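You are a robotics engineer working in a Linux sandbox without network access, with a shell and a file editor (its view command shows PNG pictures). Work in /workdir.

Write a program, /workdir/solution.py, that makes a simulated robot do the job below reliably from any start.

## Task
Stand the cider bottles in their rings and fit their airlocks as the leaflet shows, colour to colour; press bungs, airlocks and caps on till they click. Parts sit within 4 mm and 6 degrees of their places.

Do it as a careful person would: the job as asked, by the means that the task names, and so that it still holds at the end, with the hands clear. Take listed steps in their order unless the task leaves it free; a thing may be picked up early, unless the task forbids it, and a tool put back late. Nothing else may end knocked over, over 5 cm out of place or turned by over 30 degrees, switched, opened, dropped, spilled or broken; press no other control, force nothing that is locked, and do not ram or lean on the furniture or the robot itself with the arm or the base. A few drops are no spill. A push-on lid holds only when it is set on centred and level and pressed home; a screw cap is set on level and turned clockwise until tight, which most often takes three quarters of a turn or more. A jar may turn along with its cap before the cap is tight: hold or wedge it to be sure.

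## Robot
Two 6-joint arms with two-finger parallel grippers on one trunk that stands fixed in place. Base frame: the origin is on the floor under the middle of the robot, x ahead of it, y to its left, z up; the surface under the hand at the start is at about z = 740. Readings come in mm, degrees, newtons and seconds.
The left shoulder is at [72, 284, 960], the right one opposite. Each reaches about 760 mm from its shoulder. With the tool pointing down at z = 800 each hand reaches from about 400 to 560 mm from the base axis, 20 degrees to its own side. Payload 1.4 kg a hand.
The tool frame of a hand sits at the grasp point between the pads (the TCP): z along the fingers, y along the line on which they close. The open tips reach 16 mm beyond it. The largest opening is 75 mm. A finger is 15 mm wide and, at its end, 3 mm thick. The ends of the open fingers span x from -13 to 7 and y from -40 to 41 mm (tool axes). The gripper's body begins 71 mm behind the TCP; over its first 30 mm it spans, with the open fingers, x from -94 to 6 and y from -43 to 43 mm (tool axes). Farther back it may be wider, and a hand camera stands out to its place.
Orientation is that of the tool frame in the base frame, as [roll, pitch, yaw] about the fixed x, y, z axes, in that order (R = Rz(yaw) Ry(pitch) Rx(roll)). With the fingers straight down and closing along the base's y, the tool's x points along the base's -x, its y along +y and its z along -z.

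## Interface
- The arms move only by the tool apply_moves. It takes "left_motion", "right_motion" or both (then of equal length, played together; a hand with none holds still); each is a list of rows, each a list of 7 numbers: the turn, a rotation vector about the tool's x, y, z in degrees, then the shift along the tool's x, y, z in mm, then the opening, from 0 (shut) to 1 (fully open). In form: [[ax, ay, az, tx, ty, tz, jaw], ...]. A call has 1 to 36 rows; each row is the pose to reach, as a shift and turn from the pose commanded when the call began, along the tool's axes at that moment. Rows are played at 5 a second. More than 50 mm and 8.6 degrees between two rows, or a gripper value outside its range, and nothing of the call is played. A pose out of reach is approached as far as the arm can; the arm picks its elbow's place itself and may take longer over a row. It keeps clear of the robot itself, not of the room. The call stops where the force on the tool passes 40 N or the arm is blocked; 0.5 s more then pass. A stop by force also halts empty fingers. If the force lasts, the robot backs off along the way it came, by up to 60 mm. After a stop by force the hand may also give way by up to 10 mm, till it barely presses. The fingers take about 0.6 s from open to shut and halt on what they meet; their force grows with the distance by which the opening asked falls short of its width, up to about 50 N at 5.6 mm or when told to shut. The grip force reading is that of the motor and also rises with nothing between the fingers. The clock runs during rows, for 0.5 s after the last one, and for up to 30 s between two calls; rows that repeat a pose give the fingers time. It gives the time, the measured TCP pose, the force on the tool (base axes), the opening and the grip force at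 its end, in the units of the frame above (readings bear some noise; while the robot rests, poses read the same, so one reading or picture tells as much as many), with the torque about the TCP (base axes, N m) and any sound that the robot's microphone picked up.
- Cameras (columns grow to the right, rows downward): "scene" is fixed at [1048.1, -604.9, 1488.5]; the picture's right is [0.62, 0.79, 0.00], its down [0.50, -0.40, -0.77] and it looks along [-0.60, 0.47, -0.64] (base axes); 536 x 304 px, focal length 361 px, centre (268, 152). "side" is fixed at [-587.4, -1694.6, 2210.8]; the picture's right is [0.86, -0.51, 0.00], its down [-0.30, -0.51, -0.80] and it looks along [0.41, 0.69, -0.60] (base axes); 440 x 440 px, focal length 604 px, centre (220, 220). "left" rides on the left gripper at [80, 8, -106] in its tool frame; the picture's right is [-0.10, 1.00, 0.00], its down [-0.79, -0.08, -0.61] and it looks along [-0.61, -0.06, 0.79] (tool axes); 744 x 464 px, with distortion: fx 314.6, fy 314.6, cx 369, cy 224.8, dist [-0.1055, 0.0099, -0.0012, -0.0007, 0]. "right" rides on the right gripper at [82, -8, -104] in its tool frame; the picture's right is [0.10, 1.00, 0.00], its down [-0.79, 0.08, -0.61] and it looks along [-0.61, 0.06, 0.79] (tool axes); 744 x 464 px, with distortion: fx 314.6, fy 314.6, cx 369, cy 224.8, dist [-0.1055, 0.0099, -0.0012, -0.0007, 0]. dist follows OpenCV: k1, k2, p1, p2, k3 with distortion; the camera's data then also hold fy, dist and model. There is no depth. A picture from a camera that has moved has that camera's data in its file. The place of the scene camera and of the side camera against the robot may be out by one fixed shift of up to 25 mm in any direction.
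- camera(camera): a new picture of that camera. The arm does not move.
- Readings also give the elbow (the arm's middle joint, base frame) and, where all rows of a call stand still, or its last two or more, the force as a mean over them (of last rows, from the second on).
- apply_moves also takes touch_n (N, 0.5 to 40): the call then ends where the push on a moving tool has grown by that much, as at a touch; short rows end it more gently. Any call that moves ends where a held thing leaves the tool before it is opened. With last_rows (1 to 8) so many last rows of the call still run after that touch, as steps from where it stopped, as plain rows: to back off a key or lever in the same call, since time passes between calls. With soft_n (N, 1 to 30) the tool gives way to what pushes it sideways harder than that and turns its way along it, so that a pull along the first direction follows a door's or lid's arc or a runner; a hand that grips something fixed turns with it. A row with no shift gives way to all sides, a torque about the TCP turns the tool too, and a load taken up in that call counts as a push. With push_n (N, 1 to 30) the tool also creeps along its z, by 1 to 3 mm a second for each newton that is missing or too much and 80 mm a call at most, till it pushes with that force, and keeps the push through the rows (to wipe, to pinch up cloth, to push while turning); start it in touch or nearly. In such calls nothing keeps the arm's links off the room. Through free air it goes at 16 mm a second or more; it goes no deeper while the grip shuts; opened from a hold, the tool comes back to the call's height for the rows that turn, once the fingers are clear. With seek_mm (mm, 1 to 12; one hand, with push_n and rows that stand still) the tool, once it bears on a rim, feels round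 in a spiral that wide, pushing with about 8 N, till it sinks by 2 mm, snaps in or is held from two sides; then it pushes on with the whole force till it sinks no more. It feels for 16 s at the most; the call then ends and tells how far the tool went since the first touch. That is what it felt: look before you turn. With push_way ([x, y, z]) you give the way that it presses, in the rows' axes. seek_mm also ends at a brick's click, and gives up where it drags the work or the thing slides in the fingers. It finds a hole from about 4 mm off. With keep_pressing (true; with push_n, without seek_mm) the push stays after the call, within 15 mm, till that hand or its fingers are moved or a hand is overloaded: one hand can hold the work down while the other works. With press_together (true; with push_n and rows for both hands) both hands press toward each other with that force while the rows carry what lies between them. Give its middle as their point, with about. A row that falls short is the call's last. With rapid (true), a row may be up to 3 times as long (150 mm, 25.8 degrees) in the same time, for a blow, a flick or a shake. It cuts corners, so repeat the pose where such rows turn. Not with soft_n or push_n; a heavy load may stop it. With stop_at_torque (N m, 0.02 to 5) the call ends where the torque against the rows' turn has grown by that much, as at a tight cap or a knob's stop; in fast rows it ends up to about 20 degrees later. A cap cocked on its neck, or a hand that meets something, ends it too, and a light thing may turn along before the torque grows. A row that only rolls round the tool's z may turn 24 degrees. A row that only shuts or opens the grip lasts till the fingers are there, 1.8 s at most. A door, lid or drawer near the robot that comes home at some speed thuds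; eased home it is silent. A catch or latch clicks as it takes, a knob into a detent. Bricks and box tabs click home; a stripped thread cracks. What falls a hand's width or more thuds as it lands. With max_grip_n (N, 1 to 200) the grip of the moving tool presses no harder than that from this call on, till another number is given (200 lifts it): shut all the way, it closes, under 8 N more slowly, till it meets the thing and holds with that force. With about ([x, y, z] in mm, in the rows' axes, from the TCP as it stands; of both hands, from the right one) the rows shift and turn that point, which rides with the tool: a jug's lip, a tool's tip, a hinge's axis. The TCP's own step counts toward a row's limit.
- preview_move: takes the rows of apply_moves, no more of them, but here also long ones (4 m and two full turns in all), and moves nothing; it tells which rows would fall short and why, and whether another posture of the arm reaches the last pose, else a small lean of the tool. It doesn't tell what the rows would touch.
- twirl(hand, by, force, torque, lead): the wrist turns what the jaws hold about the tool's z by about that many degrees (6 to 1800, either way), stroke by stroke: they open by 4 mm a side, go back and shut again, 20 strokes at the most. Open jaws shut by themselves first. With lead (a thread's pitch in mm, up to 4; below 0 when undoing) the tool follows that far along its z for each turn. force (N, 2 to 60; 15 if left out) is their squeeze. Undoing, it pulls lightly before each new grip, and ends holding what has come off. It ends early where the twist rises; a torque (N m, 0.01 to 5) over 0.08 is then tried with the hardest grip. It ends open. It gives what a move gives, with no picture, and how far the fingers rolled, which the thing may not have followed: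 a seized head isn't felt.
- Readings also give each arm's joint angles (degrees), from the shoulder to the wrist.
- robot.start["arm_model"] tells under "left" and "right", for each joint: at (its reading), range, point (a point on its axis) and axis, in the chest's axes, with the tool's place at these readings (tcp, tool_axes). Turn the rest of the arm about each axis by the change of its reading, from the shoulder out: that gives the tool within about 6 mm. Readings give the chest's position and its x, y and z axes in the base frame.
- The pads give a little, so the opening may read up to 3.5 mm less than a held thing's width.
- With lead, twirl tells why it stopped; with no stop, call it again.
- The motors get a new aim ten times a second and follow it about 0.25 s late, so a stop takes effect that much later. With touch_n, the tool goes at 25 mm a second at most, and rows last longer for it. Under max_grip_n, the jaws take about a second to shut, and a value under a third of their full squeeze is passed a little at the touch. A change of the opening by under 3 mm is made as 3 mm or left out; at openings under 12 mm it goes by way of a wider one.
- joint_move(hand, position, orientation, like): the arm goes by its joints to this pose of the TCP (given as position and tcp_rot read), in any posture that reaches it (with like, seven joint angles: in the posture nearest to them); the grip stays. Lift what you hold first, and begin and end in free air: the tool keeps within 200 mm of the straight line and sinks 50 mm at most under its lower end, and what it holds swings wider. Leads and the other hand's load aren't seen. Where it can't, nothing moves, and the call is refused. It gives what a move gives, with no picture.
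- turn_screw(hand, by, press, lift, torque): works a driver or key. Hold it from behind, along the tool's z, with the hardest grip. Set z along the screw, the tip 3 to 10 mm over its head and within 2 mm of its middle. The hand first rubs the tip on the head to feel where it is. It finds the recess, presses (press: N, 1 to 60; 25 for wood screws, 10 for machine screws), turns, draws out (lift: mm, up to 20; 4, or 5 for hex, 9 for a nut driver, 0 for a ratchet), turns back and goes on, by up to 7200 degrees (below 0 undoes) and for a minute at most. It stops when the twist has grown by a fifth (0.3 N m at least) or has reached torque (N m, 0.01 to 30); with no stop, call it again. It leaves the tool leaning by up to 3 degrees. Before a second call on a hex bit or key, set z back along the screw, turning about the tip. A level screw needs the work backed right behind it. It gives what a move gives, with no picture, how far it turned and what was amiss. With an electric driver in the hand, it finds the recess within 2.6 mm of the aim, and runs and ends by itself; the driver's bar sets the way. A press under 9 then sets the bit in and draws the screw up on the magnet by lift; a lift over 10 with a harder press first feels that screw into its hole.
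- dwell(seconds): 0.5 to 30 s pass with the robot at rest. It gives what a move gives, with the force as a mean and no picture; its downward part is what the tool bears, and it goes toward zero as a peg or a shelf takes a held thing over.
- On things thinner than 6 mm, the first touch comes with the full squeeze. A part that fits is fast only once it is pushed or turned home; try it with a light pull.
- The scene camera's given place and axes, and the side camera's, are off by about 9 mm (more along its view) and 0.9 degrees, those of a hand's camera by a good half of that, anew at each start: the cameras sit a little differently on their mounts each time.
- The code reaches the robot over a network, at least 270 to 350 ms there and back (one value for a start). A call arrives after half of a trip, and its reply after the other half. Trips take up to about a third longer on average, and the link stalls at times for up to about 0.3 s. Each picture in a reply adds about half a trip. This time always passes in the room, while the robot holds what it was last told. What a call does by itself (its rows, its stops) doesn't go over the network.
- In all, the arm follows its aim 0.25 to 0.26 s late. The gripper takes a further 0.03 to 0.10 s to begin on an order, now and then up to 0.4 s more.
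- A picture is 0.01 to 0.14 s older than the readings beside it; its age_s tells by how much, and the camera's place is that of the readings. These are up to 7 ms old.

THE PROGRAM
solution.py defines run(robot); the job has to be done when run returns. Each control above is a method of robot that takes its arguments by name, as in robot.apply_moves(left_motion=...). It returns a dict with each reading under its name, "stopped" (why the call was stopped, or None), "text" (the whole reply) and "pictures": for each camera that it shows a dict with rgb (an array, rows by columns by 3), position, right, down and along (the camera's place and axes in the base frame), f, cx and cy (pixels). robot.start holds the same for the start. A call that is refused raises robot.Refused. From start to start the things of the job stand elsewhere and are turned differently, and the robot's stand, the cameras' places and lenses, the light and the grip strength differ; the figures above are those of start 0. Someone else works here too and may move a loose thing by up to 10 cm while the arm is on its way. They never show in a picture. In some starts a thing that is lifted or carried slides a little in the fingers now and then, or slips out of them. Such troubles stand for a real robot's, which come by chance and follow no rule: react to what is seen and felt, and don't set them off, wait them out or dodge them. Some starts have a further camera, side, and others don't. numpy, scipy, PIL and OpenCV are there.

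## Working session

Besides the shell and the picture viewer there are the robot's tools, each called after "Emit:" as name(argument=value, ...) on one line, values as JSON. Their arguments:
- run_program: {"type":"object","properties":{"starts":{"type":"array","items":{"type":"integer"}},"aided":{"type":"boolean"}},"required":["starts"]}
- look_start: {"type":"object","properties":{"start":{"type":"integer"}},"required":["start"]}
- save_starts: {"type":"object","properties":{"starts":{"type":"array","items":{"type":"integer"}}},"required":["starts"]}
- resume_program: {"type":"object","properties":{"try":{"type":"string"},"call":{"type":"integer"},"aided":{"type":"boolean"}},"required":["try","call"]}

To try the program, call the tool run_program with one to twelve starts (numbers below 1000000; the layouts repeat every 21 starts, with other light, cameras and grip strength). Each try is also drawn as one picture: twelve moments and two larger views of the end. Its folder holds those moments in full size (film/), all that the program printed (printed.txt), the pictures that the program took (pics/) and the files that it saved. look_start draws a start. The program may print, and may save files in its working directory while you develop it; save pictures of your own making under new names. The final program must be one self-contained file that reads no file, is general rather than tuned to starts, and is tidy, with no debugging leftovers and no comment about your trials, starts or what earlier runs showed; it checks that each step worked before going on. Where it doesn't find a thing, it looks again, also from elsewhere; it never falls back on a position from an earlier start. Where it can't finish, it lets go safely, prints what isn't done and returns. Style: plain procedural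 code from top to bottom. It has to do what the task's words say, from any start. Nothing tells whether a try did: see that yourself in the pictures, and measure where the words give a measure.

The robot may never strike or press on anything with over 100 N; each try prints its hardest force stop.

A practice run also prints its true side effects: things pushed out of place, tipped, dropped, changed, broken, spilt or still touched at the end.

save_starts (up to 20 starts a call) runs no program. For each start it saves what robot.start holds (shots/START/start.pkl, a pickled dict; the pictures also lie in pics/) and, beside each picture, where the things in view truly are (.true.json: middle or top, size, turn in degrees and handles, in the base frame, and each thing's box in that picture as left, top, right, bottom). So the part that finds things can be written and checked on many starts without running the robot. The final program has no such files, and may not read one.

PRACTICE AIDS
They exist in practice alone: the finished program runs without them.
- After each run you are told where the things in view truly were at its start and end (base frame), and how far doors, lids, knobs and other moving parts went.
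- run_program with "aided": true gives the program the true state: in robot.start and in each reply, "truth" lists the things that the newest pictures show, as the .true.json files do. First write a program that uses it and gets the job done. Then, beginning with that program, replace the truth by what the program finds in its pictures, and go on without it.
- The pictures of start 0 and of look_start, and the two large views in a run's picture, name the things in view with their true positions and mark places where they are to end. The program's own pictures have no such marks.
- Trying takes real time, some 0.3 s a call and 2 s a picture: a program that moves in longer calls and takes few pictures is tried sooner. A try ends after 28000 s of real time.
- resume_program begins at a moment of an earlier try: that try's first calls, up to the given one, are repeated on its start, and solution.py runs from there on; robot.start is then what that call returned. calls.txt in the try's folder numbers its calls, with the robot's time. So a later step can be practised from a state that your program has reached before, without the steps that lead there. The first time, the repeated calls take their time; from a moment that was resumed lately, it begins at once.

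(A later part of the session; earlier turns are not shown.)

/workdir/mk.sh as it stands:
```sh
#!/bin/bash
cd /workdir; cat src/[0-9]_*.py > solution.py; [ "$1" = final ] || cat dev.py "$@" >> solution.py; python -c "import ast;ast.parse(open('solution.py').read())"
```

View /workdir/view/a.png

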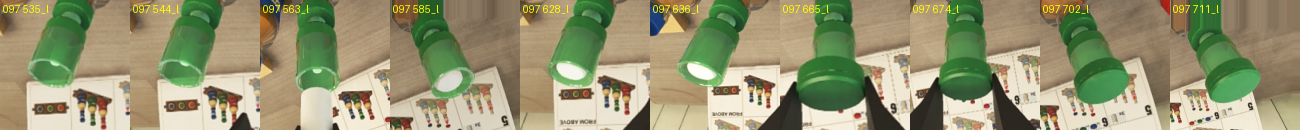

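```bash
cd /workdir && cat src/1_model.py src/2_see.py | head -c 29000
```

```text
"""Stand the cider bottles in their rings and fit bungs, airlocks, floats and caps to them.

The hand cameras match outlines of known shapes; one Kalman filter keeps the poses of all things
together with the errors of both arms and cameras.  Units: mm, degrees, newtons; base frame.
"""
import cv2
import numpy as np

X, Y, Z = np.eye(3)
TABLE = 740.0
TRAY = TABLE + 20
COLOURS = ("red", "green", "blue")
HUES = (None, *COLOURS, "yellow", "white")
STEPS = ("bottle", "bung", "airlock", "float", "cap")


class Record:
    """A plain bundle of named values."""

    def __init__(self, **values):
        vars(self).update(values)


class Setback(Exception):
    """A step did not work; the message says how."""


world = Record()


# ---------------------------------------------------------------- geometry

def turn(vector):
    """Rotation matrix of a rotation vector."""
    return cv2.Rodrigues(np.radians(np.asarray(vector, float)))[0]


def angles(R):
    """Rotation vector of a rotation matrix."""
    return np.degrees(cv2.Rodrigues(np.ascontiguousarray(R))[0].ravel())


def norm(v):
    return np.sqrt((v * v).sum(-1))


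def unit(v):
    return v / (norm(v)[..., None] + 1e-12)


def heading(v):
    return np.degrees(np.arctan2(v[..., 1], v[..., 0]))


def level(angle):
    """Horizontal unit vector(s) with this heading."""
    a = np.radians(angle)
    return np.stack([np.cos(a), np.sin(a), 0 * a], -1)


def wrap(angle):
    return (angle + 180) % 360 - 180


def between(a, b):
    return np.degrees(np.arccos(np.clip(unit(a) @ unit(b), -1, 1)))


def aligning(a, b):
    """The least rotation that takes direction a to direction b."""
    return turn(unit(np.cross(a, b)) * between(a, b))


def compose(a, b):
    """Pose b, given in the frame of pose a, in a's parent frame; a pose is (position, rotation)."""
    return a[0] + a[1] @ b[0], a[1] @ b[1]


def invert(a):
    return -a[1].T @ a[0], a[1].T


def aimed(azimuth, tilt, bank=0.0):
    """Tool rotation(s): the fingers lean from straight down towards the azimuth; the jaws' line rises by the bank."""
    t, b = np.radians(tilt)[..., None], np.radians(bank)[..., None]
    ahead, left = level(azimuth), level(azimuth + 90)
    along = ahead * np.sin(t) + (left * np.sin(b) - Z * np.cos(b)) * np.cos(t)
    across = left * np.cos(b) + Z * np.sin(b) + 0 * t
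    return np.stack([np.cross(across, along), across, along], -1)


def is_standing(pose):
    return abs(pose[1][2, 2]) > 0.75


def leaning(yaw, lean):
    """Rotation of a thing that leans back so far that its foot swings towards this heading."""
    return turn(Z * yaw) @ turn(Y * -lean)


# ---------------------------------------------------------------- arm

LINKS = np.array([[20, 0, 0], [0, 0, 264], [-60, 0, 245], [0, 0, 74], [0, 0, 0], [44, 0, 166.3]])
AXES = np.array([Z, Y, Y, Y, X, Z])
# The elbow is kept so far from straight that it can't snap through to the other side.
LIMITS = np.array([[-140, -85, 26, -85, -85, -115], [140, 115, 170, 85, 85, 115]])
MASSES = ((1.4, 1, 0.5), (1.0, 2, 0.5), (0.45, 2, 1), (0.4, 3, 1), (0.9, 5, 0.4))  # kg, link, share of it
COMPLIANCE = np.array([0.15, 0.15, 0.16, 3.8, 3.8, 3.8])  # degrees per N m

# An arm's errors: joint offsets, passing joint play, sag per N m, shift and turn of its foot and of
# its camera, and the bias of edges in its pictures (px).
OFFSET, PLAY, SAG, FOOT, MOUNT = (slice(k, k + 6) for k in range(0, 30, 6))
BIAS, ERRORS = 30, 31
ERROR_MEAN = np.r_[0, 0.6, -1.3, 1.1, 0, 0, np.zeros(6), 0, 0.04, 0.06, 0.15, 0.4, 0,
                   0.5, 0.5, -5, -0.15, -0.85, 0, np.zeros(7)]
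ERROR_SIGMA = np.r_[0.6, 0.7, 1.0, 2.8, 1.5, 2.5, 0.16, 0.1, 0.1, 0.15, 0.2, 0.2, 0, 0.04, 0.07, 0.25, 0.4, 0.1,
                    3, 3, 3.5, 0.3, 0.45, 0, 5.5, 5.5, 5.5, 0.4, 0.4, 0.4, 0.25]
HOME = np.array([0, 20, 80, 80, 0, 0.0])  # the posture round which the read position is about right


def chain(arm, q):
    """Joint origins (then the TCP), joint axes and the tool's rotation at joint angles q."""
    points, axes, R = [arm.base], [], np.eye(3)
    for angle, axis, link in zip(q, AXES, LINKS):
        axes.append(R @ axis)
        R = R @ turn(axis * angle)
        points.append(points[-1] + R @ link)
    return np.array(points), np.array(axes), R


def forward(arm, q):
    points, _, R = chain(arm, q)
    return points[-1], R


def inverse(arm, p, R):
    """Joint angles for tool pose(s); out of reach, the elbow's angle falls below its limit."""
    wrist = p - R @ LINKS[5] - arm.base
    yaw = heading(wrist)
    ahead, left = (np.einsum("...i,...ij->...j", level(yaw + a), R) for a in (0, 90))
    bend = np.arcsin(np.clip(-left[..., 2], -1, 1))
    pitch = np.arctan2(ahead[..., 2], R[..., 2, 2]) % (2 * np.pi)
    roll = np.arctan2(left[..., 0], left[..., 1])
    out = norm(wrist[..., :2]) - LINKS[0, 0] - LINKS[3, 2] * np.sin(pitch)
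    up = wrist[..., 2] - LINKS[3, 2] * np.cos(pitch)
    upper, fore = norm(LINKS[1]), norm(LINKS[2])
    fold = np.arccos(np.clip((out ** 2 + up ** 2 - upper ** 2 - fore ** 2) / (2 * upper * fore), -1, 1))
    shoulder = np.arctan2(out, up) - np.arctan2(fore * np.sin(fold), upper + fore * np.cos(fold))
    elbow = fold - np.arctan2(LINKS[2, 0], LINKS[2, 2])
    return np.degrees(np.stack([np.radians(yaw), shoulder, elbow, pitch - shoulder - elbow, bend, roll], -1))


def jacobian(arm, q, point):
    """Shift of a point on the tool (mm) and its turn (degrees) for each degree of each joint."""
    points, axes, _ = chain(arm, q)
    return np.hstack([np.radians(np.cross(axes, point - points[:6])), axes]).T


def weight_torques(arm, q):
    points, axes, _ = chain(arm, q)
    torques = np.zeros(6)
    for mass, link, share in MASSES:
        centre = points[link] + share * (points[link + 1] - points[link])
        lever = centre - points[:link + 1]
        torques[:link + 1] += mass * 0.00981 * (lever[:, 0] * axes[:link + 1, 1] - lever[:, 1] * axes[:link + 1, 0])
    return torques


def joint_error(arm, q):
    """How far the joints truly stand from their readings q."""
    return arm.errors[OFFSET] + arm.errors[PLAY] + arm.errors[SAG] * weight_torques(arm, q)


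def true_pose(arm, q):
    return compose(foot_error(arm), forward(arm, q + joint_error(arm, q)))


def foot_error(arm):
    R = turn(arm.errors[FOOT][3:])
    return arm.base + arm.errors[FOOT][:3] - R @ arm.base, R


# ---------------------------------------------------------------- shapes

def lathe(*profile):
    """Corner points of a convex piece with these (height, radius) rings."""
    return np.concatenate([r * level(np.arange(0, 360, 10.0)) + h * Z for h, r in profile])


def block(xs, ys, zs):
    return np.array([[x, y, z] for x in xs for y in ys for z in zs], float)


# Convex pieces from the foot up, each with whether it bears the thing's colour.
PIECES = {
    "ring": [(lathe((0, 37.5), (20, 37.5)), True)],
    "bottle": [(lathe((0, 31), (25, 33)), False), (lathe((25, 33.1), (85, 33.1)), True),
               (lathe((85, 33.1), (100, 33), (122, 16)), False), (lathe((122, 16), (145, 17)), False)],
    "bung": [(lathe((0, 10.4), (3.3, 11.7), (12, 11.9)), True), (lathe((12, 17), (25.2, 17), (26, 16.2)), True)],
    "airlock": [(lathe((0, 2.8), (4, 4.3), (16, 4.4)), True), (lathe((16.2, 8.4), (30, 8.4)), True),
                (lathe((30.2, 12), (34.4, 17.1), (47, 17), (82, 16.9)), True)],
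    "float": [(lathe((0, 11.2), (42, 11.1), (44, 9.7)), True)],
    "cap": [(lathe((0, 19.9), (12.5, 20), (14, 18.7)), True)],
    "rack": [(block((-90, 90), (-30, 30), (0, 29.9)), False), (block((-90, 90), (-30, 30), (30,)), True)],
}
# Cylinders (radius, from, to) that enclose each round thing.
CYLINDERS = {
    "ring": [(38, 0, 22)], "bottle": [(33, 0, 108), (25, 108, 118), (17, 118, 145)],
    "bung": [(11.5, 0, 12), (17, 12, 26)], "airlock": [(4.5, 0, 16), (8.5, 16, 30), (17, 30, 82)],
    "float": [(11, 0, 44)], "cap": [(20, 0, 14)],
}
LENGTH = {kind: pieces[-1][2] for kind, pieces in CYLINDERS.items()}
RADIUS = {kind: max(piece[0] for piece in pieces) for kind, pieces in CYLINDERS.items()}
FALLEN = dict.fromkeys(STEPS, (90,)) | {"bung": (63, 90)}                    # leans of things on their side
SEAT = {"bottle": 0, "bung": 133, "airlock": 143, "float": 177, "cap": 216}  # height of each foot in a stack


def lowest(kind, R):
    """The height of a turned thing's lowest point over its foot."""
    return min((points @ R[2]).min() for points, _ in PIECES[kind])


def resting(kind, spot, yaw, lean):
    """The pose in which a thing, leaning so, touches the ground with its middle over the spot."""
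    R = leaning(yaw, lean)
    return spot - R[:, 2] * [1, 1, 0] * LENGTH.get(kind, 0) / 2 - Z * lowest(kind, R), R


# One finger in the tool frame, y from its pad: the outline near its tip, and its whole body.
FINGER_EDGE = np.array([[-25.9, 0, -10], [-6.15, 0, 14.8], [5.8, -0.2, 14], [5.8, 2.5, 14],
                        [5.8, 7.25, -12.7], [5.8, 16.55, -35]])
FINGER_BODY = np.vstack([FINGER_EDGE, block((6, -58), (0, 24), (-52, -70))])
PALM = block((6, -96), (-46, 46), (-68, -100))


def finger(points, width, side):
    return (points + Y * width / 2) * [1, side, 1]


# ---------------------------------------------------------------- the filter

def new_world(robot):
    """Set up both arms and all things of the job, none of them found yet."""
    world.robot, world.clicks, world.leaflet, world.table = robot, 0, None, None
    world.arms = [Record(name=name, base=np.array([60, side * 300, 960.0]), side=side, slot=k * ERRORS,
                         errors=ERROR_MEAN.copy(), last_q=None, trim=np.zeros(6), jaw=1.0, load=None, burden=0.0,
                         parked=False, gains=1.0)
                  for k, (name, side) in enumerate((("left", 1), ("right", -1)))]
    names = [(kind, colour) for kind in ("ring", "bottle", "bung", "cap", "airlock") for colour in COLOURS]
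    names += [("rack", "yellow")] + [("float", "white")] * 3
    world.things = [Record(kind=kind, colour=colour, slot=2 * ERRORS + 6 * k, pose=None, holder=None, squash=0.0,
                           stack=[kind], seat=None, fitted=False, failures=0, laid_ready=False, seen=None,
                           last_seen=None, lost=False, propped=False, ends_known=True, safe_at=0 * X, nudge=0.0)
                    for k, (kind, colour) in enumerate(names)]
    world.cov = np.zeros((2 * ERRORS + 6 * len(names),) * 2)
    take_readings(robot.start)
    for arm in world.arms:
        root = np.eye(ERRORS)
        root[FOOT, OFFSET][:3] = -jacobian(arm, HOME, forward(arm, HOME)[0])[:3]
        own = slice(arm.slot, arm.slot + ERRORS)
        world.cov[own, own] = root * ERROR_SIGMA ** 2 @ root.T
        arm.command = read_joints(arm)
        arm.mount = compose(invert(arm.reading), given_pose(robot.start["pictures"][arm.name]))
        arm.gains = colour_gains(make_view(arm, robot.start["pictures"][arm.name]))


def the(kind, colour):
    return next(t for t in world.things if t.kind == kind and t.colour == colour)


def slots(thing):
    return slice(thing.slot, thing.slot + 6)


def assume(thing, pose, sigma, holder=None):
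    """Forget what was known of a thing's pose and start from this one."""
    thing.pose, thing.holder = pose, holder
    world.cov[slots(thing), :] = world.cov[:, slots(thing)] = 0
    loosen(thing, sigma)


def loosen(thing, sigma):
    """Allow that a thing has shifted and turned: about the TCP if held, about its middle if it lies."""
    root = np.eye(6)
    if thing.holder or not is_standing(thing.pose):
        root[:3, 3:] = np.radians(np.cross(np.eye(3), thing.pose[0] - (0 if thing.holder else middle_of(thing))).T)
    world.cov[slots(thing), slots(thing)] += root * np.square(sigma, dtype=float) @ root.T


def let_play(arm, q):
    """Joint play is forgotten as the joints travel."""
    if arm.last_q is not None:
        keep = np.exp(-np.abs(q - arm.last_q).max() / 25 - 0.1)
        play = np.arange(ERRORS)[PLAY] + arm.slot
        arm.errors[PLAY] *= keep
        world.cov[play, :] *= keep
        world.cov[:, play] *= keep
        world.cov[play, play] += (1 - keep ** 2) * ERROR_SIGMA[PLAY] ** 2
    arm.last_q = q


def sensitivity(view, thing, pose):
    """How the thing's pose against the camera, and the edge bias, depend on the filter's state."""
    A = np.zeros((11, len(world.cov)))
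    own = A[:, view.arm.slot:view.arm.slot + ERRORS]
    R = view.tool[1]
    own[:3, MOUNT] = np.hstack([-R, -np.radians(np.cross(R.T, pose[0] - view.camera[0]).T)])
    own[3:6, MOUNT] = np.hstack([0 * R, -R])
    own[6, BIAS] = 1
    if thing.holder:
        A[:6, slots(thing)] = np.kron(np.eye(2), R)
    else:
        own[:6, OFFSET] = own[:6, PLAY] = -jacobian(view.arm, view.q, pose[0])
        own[:6, SAG] = own[:6, OFFSET] * weight_torques(view.arm, view.q)
        own[:6, FOOT] = -np.eye(6)
        own[:3, FOOT][:, 3:] = -np.radians(np.cross(np.eye(3), pose[0] - view.arm.base).T)
        A[:6, slots(thing)] = np.eye(6)
    return A


def correct(step):
    for arm in world.arms:
        arm.errors += step[arm.slot:arm.slot + ERRORS]
    for thing in world.things:
        if thing.pose:
            thing.pose = moved(thing.pose, step[slots(thing)])


def moved(pose, twist):
    return pose[0] + twist[:3], turn(twist[3:6]) @ pose[1]


def absorb(view, match):
    """Take a match into the filter."""
    gain = world.cov @ match.A.T
    correct(gain @ match.pull)
    world.cov -= gain @ match.weight @ gain.T
    world.cov = (world.cov + world.cov.T) / 2
    place_camera(view)


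# ---------------------------------------------------------------- pictures

FAR = 60000                  # the distance noted at pixels that show no known thing
HAND_GREY = (1.02, 1, 0.92)  # the hand's colour over a wooden table


def take_readings(reply):
    for arm in world.arms:
        roll, pitch, yaw = reply[arm.name + "_tcp_rot"]
        arm.reading = np.array(reply[arm.name + "_position"], float), turn(Z * yaw) @ turn(Y * pitch) @ turn(X * roll)
        arm.width = reply[arm.name + "_gripper_width"]


def read_joints(arm):
    return inverse(arm, *arm.reading)


def given_pose(picture):
    u, _, vt = np.linalg.svd(np.array([picture["right"], picture["down"], picture["along"]], float).T)
    return np.array(picture["position"], float), u @ vt


def packed(field):
    """A field of values from -1 to 1 as bytes."""
    return np.clip(128.5 + 128 * field, 0, 255).astype(np.uint8)


def unpacked(values):
    return values.astype(np.float32) / 128 - 1


def colour_gains(view):
    """The gains that undo a camera's colour cast, as far as the grey of the hand shows a strong one."""
    mark_hidden(view)
    hand = view.rgb[view.behind_palm > 0] + 1.0
    tinge = np.log(np.median(hand[hand.sum(1) <= np.median(hand.sum(1))], axis=0) / HAND_GREY)
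    tinge -= tinge.mean()
    return np.exp(-tinge * (tinge @ tinge) / (tinge @ tinge + 0.04)).astype(np.float32)


def balanced(rgb, gains):
    """A picture with these gains; a channel that was at its limit stays nearly as bright as the brightest."""
    even = rgb.astype(np.float32) * gains
    return np.minimum(np.maximum(even, 0.85 * (rgb > 250) * even.max(-1, keepdims=True)), 255, dtype=np.float32)


def above_table(field):
    """A field less its usual value in the upper part of the picture, which mostly shows the table."""
    return field - np.median(field[:200:4, ::4])


def make_view(arm, picture):
    """A picture with its camera and its colour fields; the camera's given place renews the arm's reading."""
    arm.reading = compose(given_pose(picture), invert(arm.mount))
    rgb = cv2.GaussianBlur(balanced(picture["rgb"], arm.gains), (0, 0), 0.6)
    view = Record(arm=arm, lens=dict(picture, rgb=None), rgb=np.rint(rgb).astype(np.uint8), q=read_joints(arm),
                  width=arm.width)
    r, g, b = cv2.split(cv2.GaussianBlur(rgb, (0, 0), 0.6))
    scale = np.maximum(np.maximum(r, g), b) + 20
    tints = {"red": r - g - 1.2 * np.maximum(g - b, 0), "green": g - np.maximum(r, b),
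             "blue": b - np.maximum(r, 0.5 * (r + g)), "yellow": g - b - np.maximum(r - g, 0)}
    tints = {colour: above_table(tint / scale) for colour, tint in tints.items()}
    tints["yellow"] += 0.4 * np.minimum(above_table(np.log(g + 20)), 0.18)  # the rack is faint, but also bright
    tints["dark"] = 1 - np.log(scale) / 3
    view.tints = {colour: packed(tint) for colour, tint in tints.items()}
    place_camera(view)
    return view


def place_camera(view):
    view.tool = true_pose(view.arm, view.q)
    view.camera = compose(view.tool, moved(view.arm.mount, view.arm.errors[MOUNT]))


def project(view, points):
    local = (points - view.camera[0]) @ view.camera[1]
    depth = np.maximum(local[..., 2], 1)
    x, y = local[..., 0] / depth, local[..., 1] / depth
    k1, k2, p1, p2, k3 = view.lens["dist"]
    r2 = np.minimum(x * x + y * y, 4)
    gain = 1 + r2 * (k1 + r2 * (k2 + r2 * k3))
    u = x * gain + 2 * p1 * x * y + p2 * (r2 + 2 * x * x)
    v = y * gain + 2 * p2 * x * y + p1 * (r2 + 2 * y * y)
    return np.stack([view.lens["f"] * u + view.lens["cx"], view.lens["fy"] * v + view.lens["cy"]], -1)


def cast(view, pixels, height):
    """The points at this height that these pixels show."""
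    lens = view.lens
    K = np.array([[lens["f"], 0, lens["cx"]], [0, lens["fy"], lens["cy"]], [0, 0, 1]])
    flat = cv2.undistortPoints(np.reshape(pixels, (-1, 1, 2)).astype(float), K, np.array(lens["dist"], float))[:, 0]
    rays = np.c_[flat, np.ones(len(flat))] @ view.camera[1].T
    return view.camera[0] + rays * ((height - view.camera[0][2]) / np.minimum(rays[:, 2:], -1e-3))


def sample(image, pixels):
    grid = pixels.reshape(len(pixels), -1, 2).astype(np.float32)
    values = cv2.remap(image, grid, None, cv2.INTER_LINEAR, borderMode=cv2.BORDER_REPLICATE)
    return values.reshape(pixels.shape[:-1] + image.shape[2:]).astype(np.float32)


def lookup(mask, pixels):
    u, v = np.rint(pixels).astype(int).T
    return mask[np.clip(v, 0, mask.shape[0] - 1), np.clip(u, 0, mask.shape[1] - 1)]


def in_front(view, points):
    return ((points - view.camera[0]) @ view.camera[1][:, 2]).min() > 10


def rim(view, points):
    """Points every few pixels round a convex piece's silhouette, and the way the silhouette runs."""
    local = (points - view.camera[0]) @ view.camera[1]
    flat = (local[:, :2] / np.maximum(local[:, 2:], 10) * view.lens["f"]).astype(np.float32)
    corners = cv2.convexHull(flat, returnPoints=False).ravel()
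    corners = np.r_[corners, corners[0]]
    lengths = norm(np.diff(flat[corners], axis=0)) + 1e-6
    marks = np.r_[0, np.cumsum(lengths)]
    at = np.linspace(0, marks[-1], int(np.clip(marks[-1] / 3, 12, 90)), endpoint=False) + 1e-7
    k = np.searchsorted(marks, at) - 1
    runs = np.diff(points[corners], axis=0)[k]
    return points[corners][k] + runs * ((at - marks[k]) / lengths[k])[:, None], unit(runs)


def paint(mask, view, points, value):
    cv2.fillPoly(mask, [np.clip(project(view, points) * 8, -3e4, 3e4).astype(np.int32)], value, shift=3)


def pose_in(view, thing):
    return compose(view.tool, thing.pose) if thing.holder else thing.pose


def pieces_of(thing, pose):
    """The convex pieces of a thing and of what is fitted to it; a held one is squashed between the jaws."""
    parts = [(kind, SEAT[kind] if k else 0) for k, kind in enumerate(thing.stack) if k == 0 or kind != "float"]
    R = pose[1] @ (np.eye(3) - thing.squash * np.outer(*thing.pose[1][[1, 1]])) if thing.holder else pose[1]
    return [(pose[0] + (points + Z * height) @ R.T, coloured)
            for kind, height in parts for points, coloured in PIECES[kind]]


def paint_thing(mask, view, thing):
    for points, _ in pieces_of(thing, pose_in(view, thing)):
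        paint(mask, view, rim(view, points)[0], 1)


def mark_hidden(view):
    """Note what the palm hides, what the whole hand hides, and the foremost thing and colour at each pixel."""
    mask = np.ones(view.rgb.shape[:2], np.uint8)
    mask[1:-1, 1:-1] = 0
    grow = np.ones((9, 9), np.uint8)
    paint(mask, view, rim(view, view.tool[0] + PALM @ view.tool[1].T)[0], 1)
    view.behind_palm = cv2.dilate(mask, grow)
    for side in (1, -1):
        paint(mask, view, rim(view, view.tool[0] + finger(FINGER_BODY, view.width, side) @ view.tool[1].T)[0], 1)
    if view.arm.load:
        paint_thing(mask, view, view.arm.load)
    view.behind_hand = cv2.dilate(mask, grow)
    view.nearest, view.owner, view.hue = np.full(mask.shape, FAR, np.uint16), np.zeros_like(mask), np.zeros_like(mask)
    pieces = [(FAR if thing.kind == "ring" else norm(points.mean(0) - view.camera[0]), points, coloured, thing)
              for thing in world.things if thing.pose and not thing.holder
              for points, coloured in pieces_of(thing, thing.pose)]
    for distance, points, coloured, thing in sorted(pieces, key=lambda piece: -piece[0]):
        if in_front(view, points):
            points = rim(view, points)[0]
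            paint(view.nearest, view, points, distance)
            paint(view.owner, view, points, thing.slot)
            paint(view.hue, view, points, coloured * HUES.index(thing.colour))
    for thing in world.things:
        if thing.pose and thing.kind in ("ring", "rack") and view.camera[0][2] < TABLE + 250:
            mark_top(view, thing)


def mark_top(view, thing):
    """Note how far off the top of a low, wide thing is at each pixel: it hides what lies beyond."""
    points = pieces_of(thing, thing.pose)[-1][0]
    top = points[points[:, 2] > points[:, 2].max() - 5]
    top = np.linspace(top, np.roll(top, 1, 0), 12).reshape(-1, 3) if thing.kind == "rack" else top
    top = top[(top - view.camera[0]) @ view.camera[1][:, 2] > 10]
    if len(top) > 3:
        region = np.zeros_like(view.owner)
        paint(region, view, rim(view, top)[0], 1)
        rows, columns = np.nonzero(cv2.dilate(region, np.ones((5, 5)))[::2, ::2])
        if len(rows):
            depth = np.full(region[::2, ::2].shape, FAR, np.float32)
            depth[rows, columns] = norm(cast(view, 2 * np.c_[columns, rows], top[:, 2].mean()) - view.camera[0])
            depth = cv2.resize(depth, region.shape[::-1], interpolation=cv2.INTER_NEAREST) + 4
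            front = depth < view.nearest
            view.nearest[front], view.owner[front] = depth[front], thing.slot


def normals_at(view, points, runs):
    pixels = project(view, points)
    tangents = unit(project(view, points + 0.05 * runs) - pixels)
    return pixels, np.c_[tangents[:, 1], -tangents[:, 0]]


def outline(view, thing, pose, glare=False):
    """The visible border of a thing's colour: points, pixels, outward normals, share in view, and a mask."""
    if thing.kind == "fingers":
        at = np.r_[np.linspace(0.2, 0.9, 8), 1.4, 1.6, 2.5, 2.5, np.linspace(3.15, 3.85, 8), np.linspace(4.2, 4.8, 6)]
        k = at.astype(int)
        runs = np.diff(FINGER_EDGE, axis=0)[k]
        edge = FINGER_EDGE[k] + runs * (at - k)[:, None]
        points = pose[0] + np.vstack([finger(edge, view.width, side) for side in (1, -1)]) @ pose[1].T
        runs = np.vstack([runs, runs * [-1, 1, -1]]) @ pose[1].T
        return Record(points=points, share=1.0, **dict(zip(("pixels", "normals"), normals_at(view, points, runs))))
    pieces = sorted(pieces_of(thing, pose), key=lambda piece: -norm(piece[0].mean(0) - view.camera[0]))
    if glare:
        pieces.append((pieces_of(thing, pose)[-1][0][-36:], False))
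    ids, rims = np.zeros(view.rgb.shape[:2], np.uint8), []
    for k, (points, coloured) in enumerate(pieces, 1):
        points, runs = rim(view, points)
        paint(ids, view, points, k)
        rims.append((points, runs, np.full(len(points), k)))
    points, runs, own = map(np.concatenate, zip(*rims))
    pixels, normals = normals_at(view, points, runs)
    coloured = np.array([False] + [piece[1] for piece in pieces])
    inside, outside = lookup(ids, pixels - 1.5 * normals), lookup(ids, pixels + 2 * normals)
    border = (inside == own) & (outside < own) & (coloured[own] != coloured[outside])
    shown = border & (lookup(view.behind_palm if thing.holder else view.behind_hand, pixels) == 0)
    covered = lookup(view.nearest, pixels) < norm(points - view.camera[0]) + 3
    shown &= ~covered | (lookup(view.owner, pixels) == thing.slot)
    normals[~coloured[own]] *= -1
    beside = pixels + 2.5 * normals
    shown &= (lookup(view.hue, beside) != HUES.index(thing.colour)) | (lookup(view.owner, beside) == thing.slot)
    return Record(points=points[shown], pixels=pixels[shown], normals=normals[shown],
                  share=shown.sum() / max(border.sum(), len(own) * 0.25), ids=ids, coloured=coloured)


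def contrast(view, colour, inner, outer):
    """0 to 1: how much these pairs of pixels look like the inside and the outside of a thing."""
    if colour == "white":
        a, b = sample(view.rgb, inner), sample(view.rgb, outer)
        pale = np.clip((a.min(-1) / (a.max(-1) + 1) - 0.5) * 10, 0, 1)
        return pale * np.clip((norm(a - b) / (norm(b) + 60) - 0.015) / 0.06, 0, 1)
    a, b = (unpacked(sample(view.tints[colour], pixels)) for pixels in (inner, outer))
    step = (a - b) / (0.15 + 0.3 * np.maximum(b, 0))
    return np.clip(step * (2 if colour == "yellow" else 1), 0, 1)


def best_shift(view, colour, line, reach):
    """The shift of an outline, within so many pixels, that lays it best on edges of this colour."""
    steps = np.linspace(-reach, reach, 2 * int(min(reach / 1.5, 20) + 1) + 1)
    shifts = np.stack(np.meshgrid(steps, steps), -1).reshape(-1, 2)
    every = len(line.pixels) // 50 + 1
    pixels, normals = line.pixels[::every] + shifts[:, None], line.normals[::every] * max(2, reach / 15)
    scores = contrast(view, colour, pixels - normals, pixels + normals).mean(1) - 0.03 * norm(shifts) / reach
    return shifts[scores.argmax()], scores.max()


def edge_offsets(view, colour, line, span):
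    """For each outline point, how far along its normal the edge lies, and whether there is one."""
    at = np.arange(-span - 2, span + 2.01, 0.5)
    pixels = line.pixels[:, None] + at[:, None] * line.normals[:, None]
    rgb = sample(view.rgb, pixels)
    gate = contrast(view, colour, pixels[:, :-8], pixels[:, 8:])
    strength = gate * norm(rgb[:, 2:-6] - rgb[:, 6:-2]) / (1 + (at[4:-4] / span) ** 2)
    k, rows = strength.argmax(1), np.arange(len(rgb))
    window = rgb[rows[:, None], k[:, None] + np.arange(9)]
    slope = np.maximum((np.diff(window, axis=1) * (window[:, -1] - window[:, 0])[:, None]).sum(-1), 0) ** 2 + 1e-6
    offsets = at[k + 4] + (slope * np.arange(-1.75, 2, 0.5)).sum(1) / slope.sum(1)
    return offsets, (gate[rows, k] > 0.45) & (np.abs(offsets) < span)


def fit(view, thing, reach=None):
    """Match a thing to a picture; seen at a glancing angle, the top of a bung or cap may be white with glare."""
    match, pose = fit_outline(view, thing, reach), pose_in(view, thing)
    if thing.kind in ("bung", "cap") and not (match and match.score > 0.9):
        if 0 < pose[1][:, 2] @ unit(view.camera[0] - compose(pose, (Z * LENGTH[thing.kind], np.eye(3)))[0]) < 0.55:
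            matches = filter(None, (match, fit_outline(view, thing, reach, glare=True)))
            return max(matches, key=lambda m: m.score, default=None)
    return match


def fit_outline(view, thing, reach, glare=False):
    """Fit a thing's outline to the picture, starting from and held by what the filter knows.

    The unknowns are its shift and turn, the edge bias, this outline's own shift and bias, and its squash.
    """
    start = pose_in(view, thing)
    line = outline(view, thing, start, glare)
    if len(line.points) < 10 or line.share < 0.25:
        return None
    A = sensitivity(view, thing, start)
    scale = view.lens["f"] / norm(line.points.mean(0) - view.camera[0])
    give = 0.3 * thing.squash if thing.holder else 0
    own = np.array([0.25, 0.25, 0.2 + 0.12 * scale]) + scale * {"ring": 1.0, "rack": 0.5}.get(thing.kind, 0)
    prior = A @ world.cov @ A.T + np.diag(np.r_[np.zeros(7), own, give] ** 2)
    bias, jaws = view.arm.errors[BIAS], view.tool[1][:, 1]
    twist, pose = np.zeros(11), start
    for span in (None, 4, 2.5, 2):
        slope = np.stack([((project(view, line.points + 0.05 * axis) - line.pixels) * line.normals).sum(1) / 0.05
                          for axis in (X, Y, Z)], 1)
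        ones, spokes = np.ones(len(slope)), line.points - pose[0]
        squeeze = (spokes @ jaws) * (slope @ jaws)
        J = np.c_[slope, np.radians(np.cross(spokes, slope)), ones, line.normals, ones, squeeze]
        if span is None:
            reach = reach or np.clip(3.5 * np.sqrt(np.percentile(((J @ prior) * J).sum(1), 80)), 3, 70)
            shift, quality = best_shift(view, thing.colour, line, reach)
            if quality < 0.3:
                return None
            misses, weights = line.normals @ shift, ones / 4
        else:
            offsets, found = edge_offsets(view, thing.colour, line, span + (span == 4) * min(reach / 8, 3))
            miss
```

```bash
cd /workdir && bash mk.sh final && cp solution.py final_055.py && awk 'length>120' solution.py | wc -l && tail -30 solution.py && python -m pyflakes solution.py 2>&1 | head; grep -n "open(\|pickle\|truth" solution.py
```

```text
0
        lost = [part for part in loose_things() if part.lost and not part.pose]
        unsure = [part for part in loose_things() if part.pose and not part.ends_known]
        if held:
            attempt(lambda part: put_down(part.holder), held[0])
        elif thing.seat:
            attempt(advance, thing)
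        elif lost:
            attempt(seek, lost[0])
        elif unsure:
            attempt(inspect, unsure[0])
        elif risky := endangered():
            attempt(relay, risky)
        else:
            attempt(advance, thing)
    return False


def run(robot):
    new_world(robot)
    try:
        survey()
        all(do_step(kind) for kind in STEPS)
        for arm in world.arms:
            if arm.load:
                attempt(lambda part: put_down(part.holder), arm.load)
            park(arm)
    except (Setback, robot.Refused) as setback:
        print(f"Stopped: {setback}")
    undone = [f"{thing.colour} {thing.kind}" for thing in world.things if thing.kind in STEPS and not thing.fitted]
    print("Not fitted: " + ", ".join(undone) if undone else "All three bottles are fitted.")
python3.13: No module named pyflakes
```

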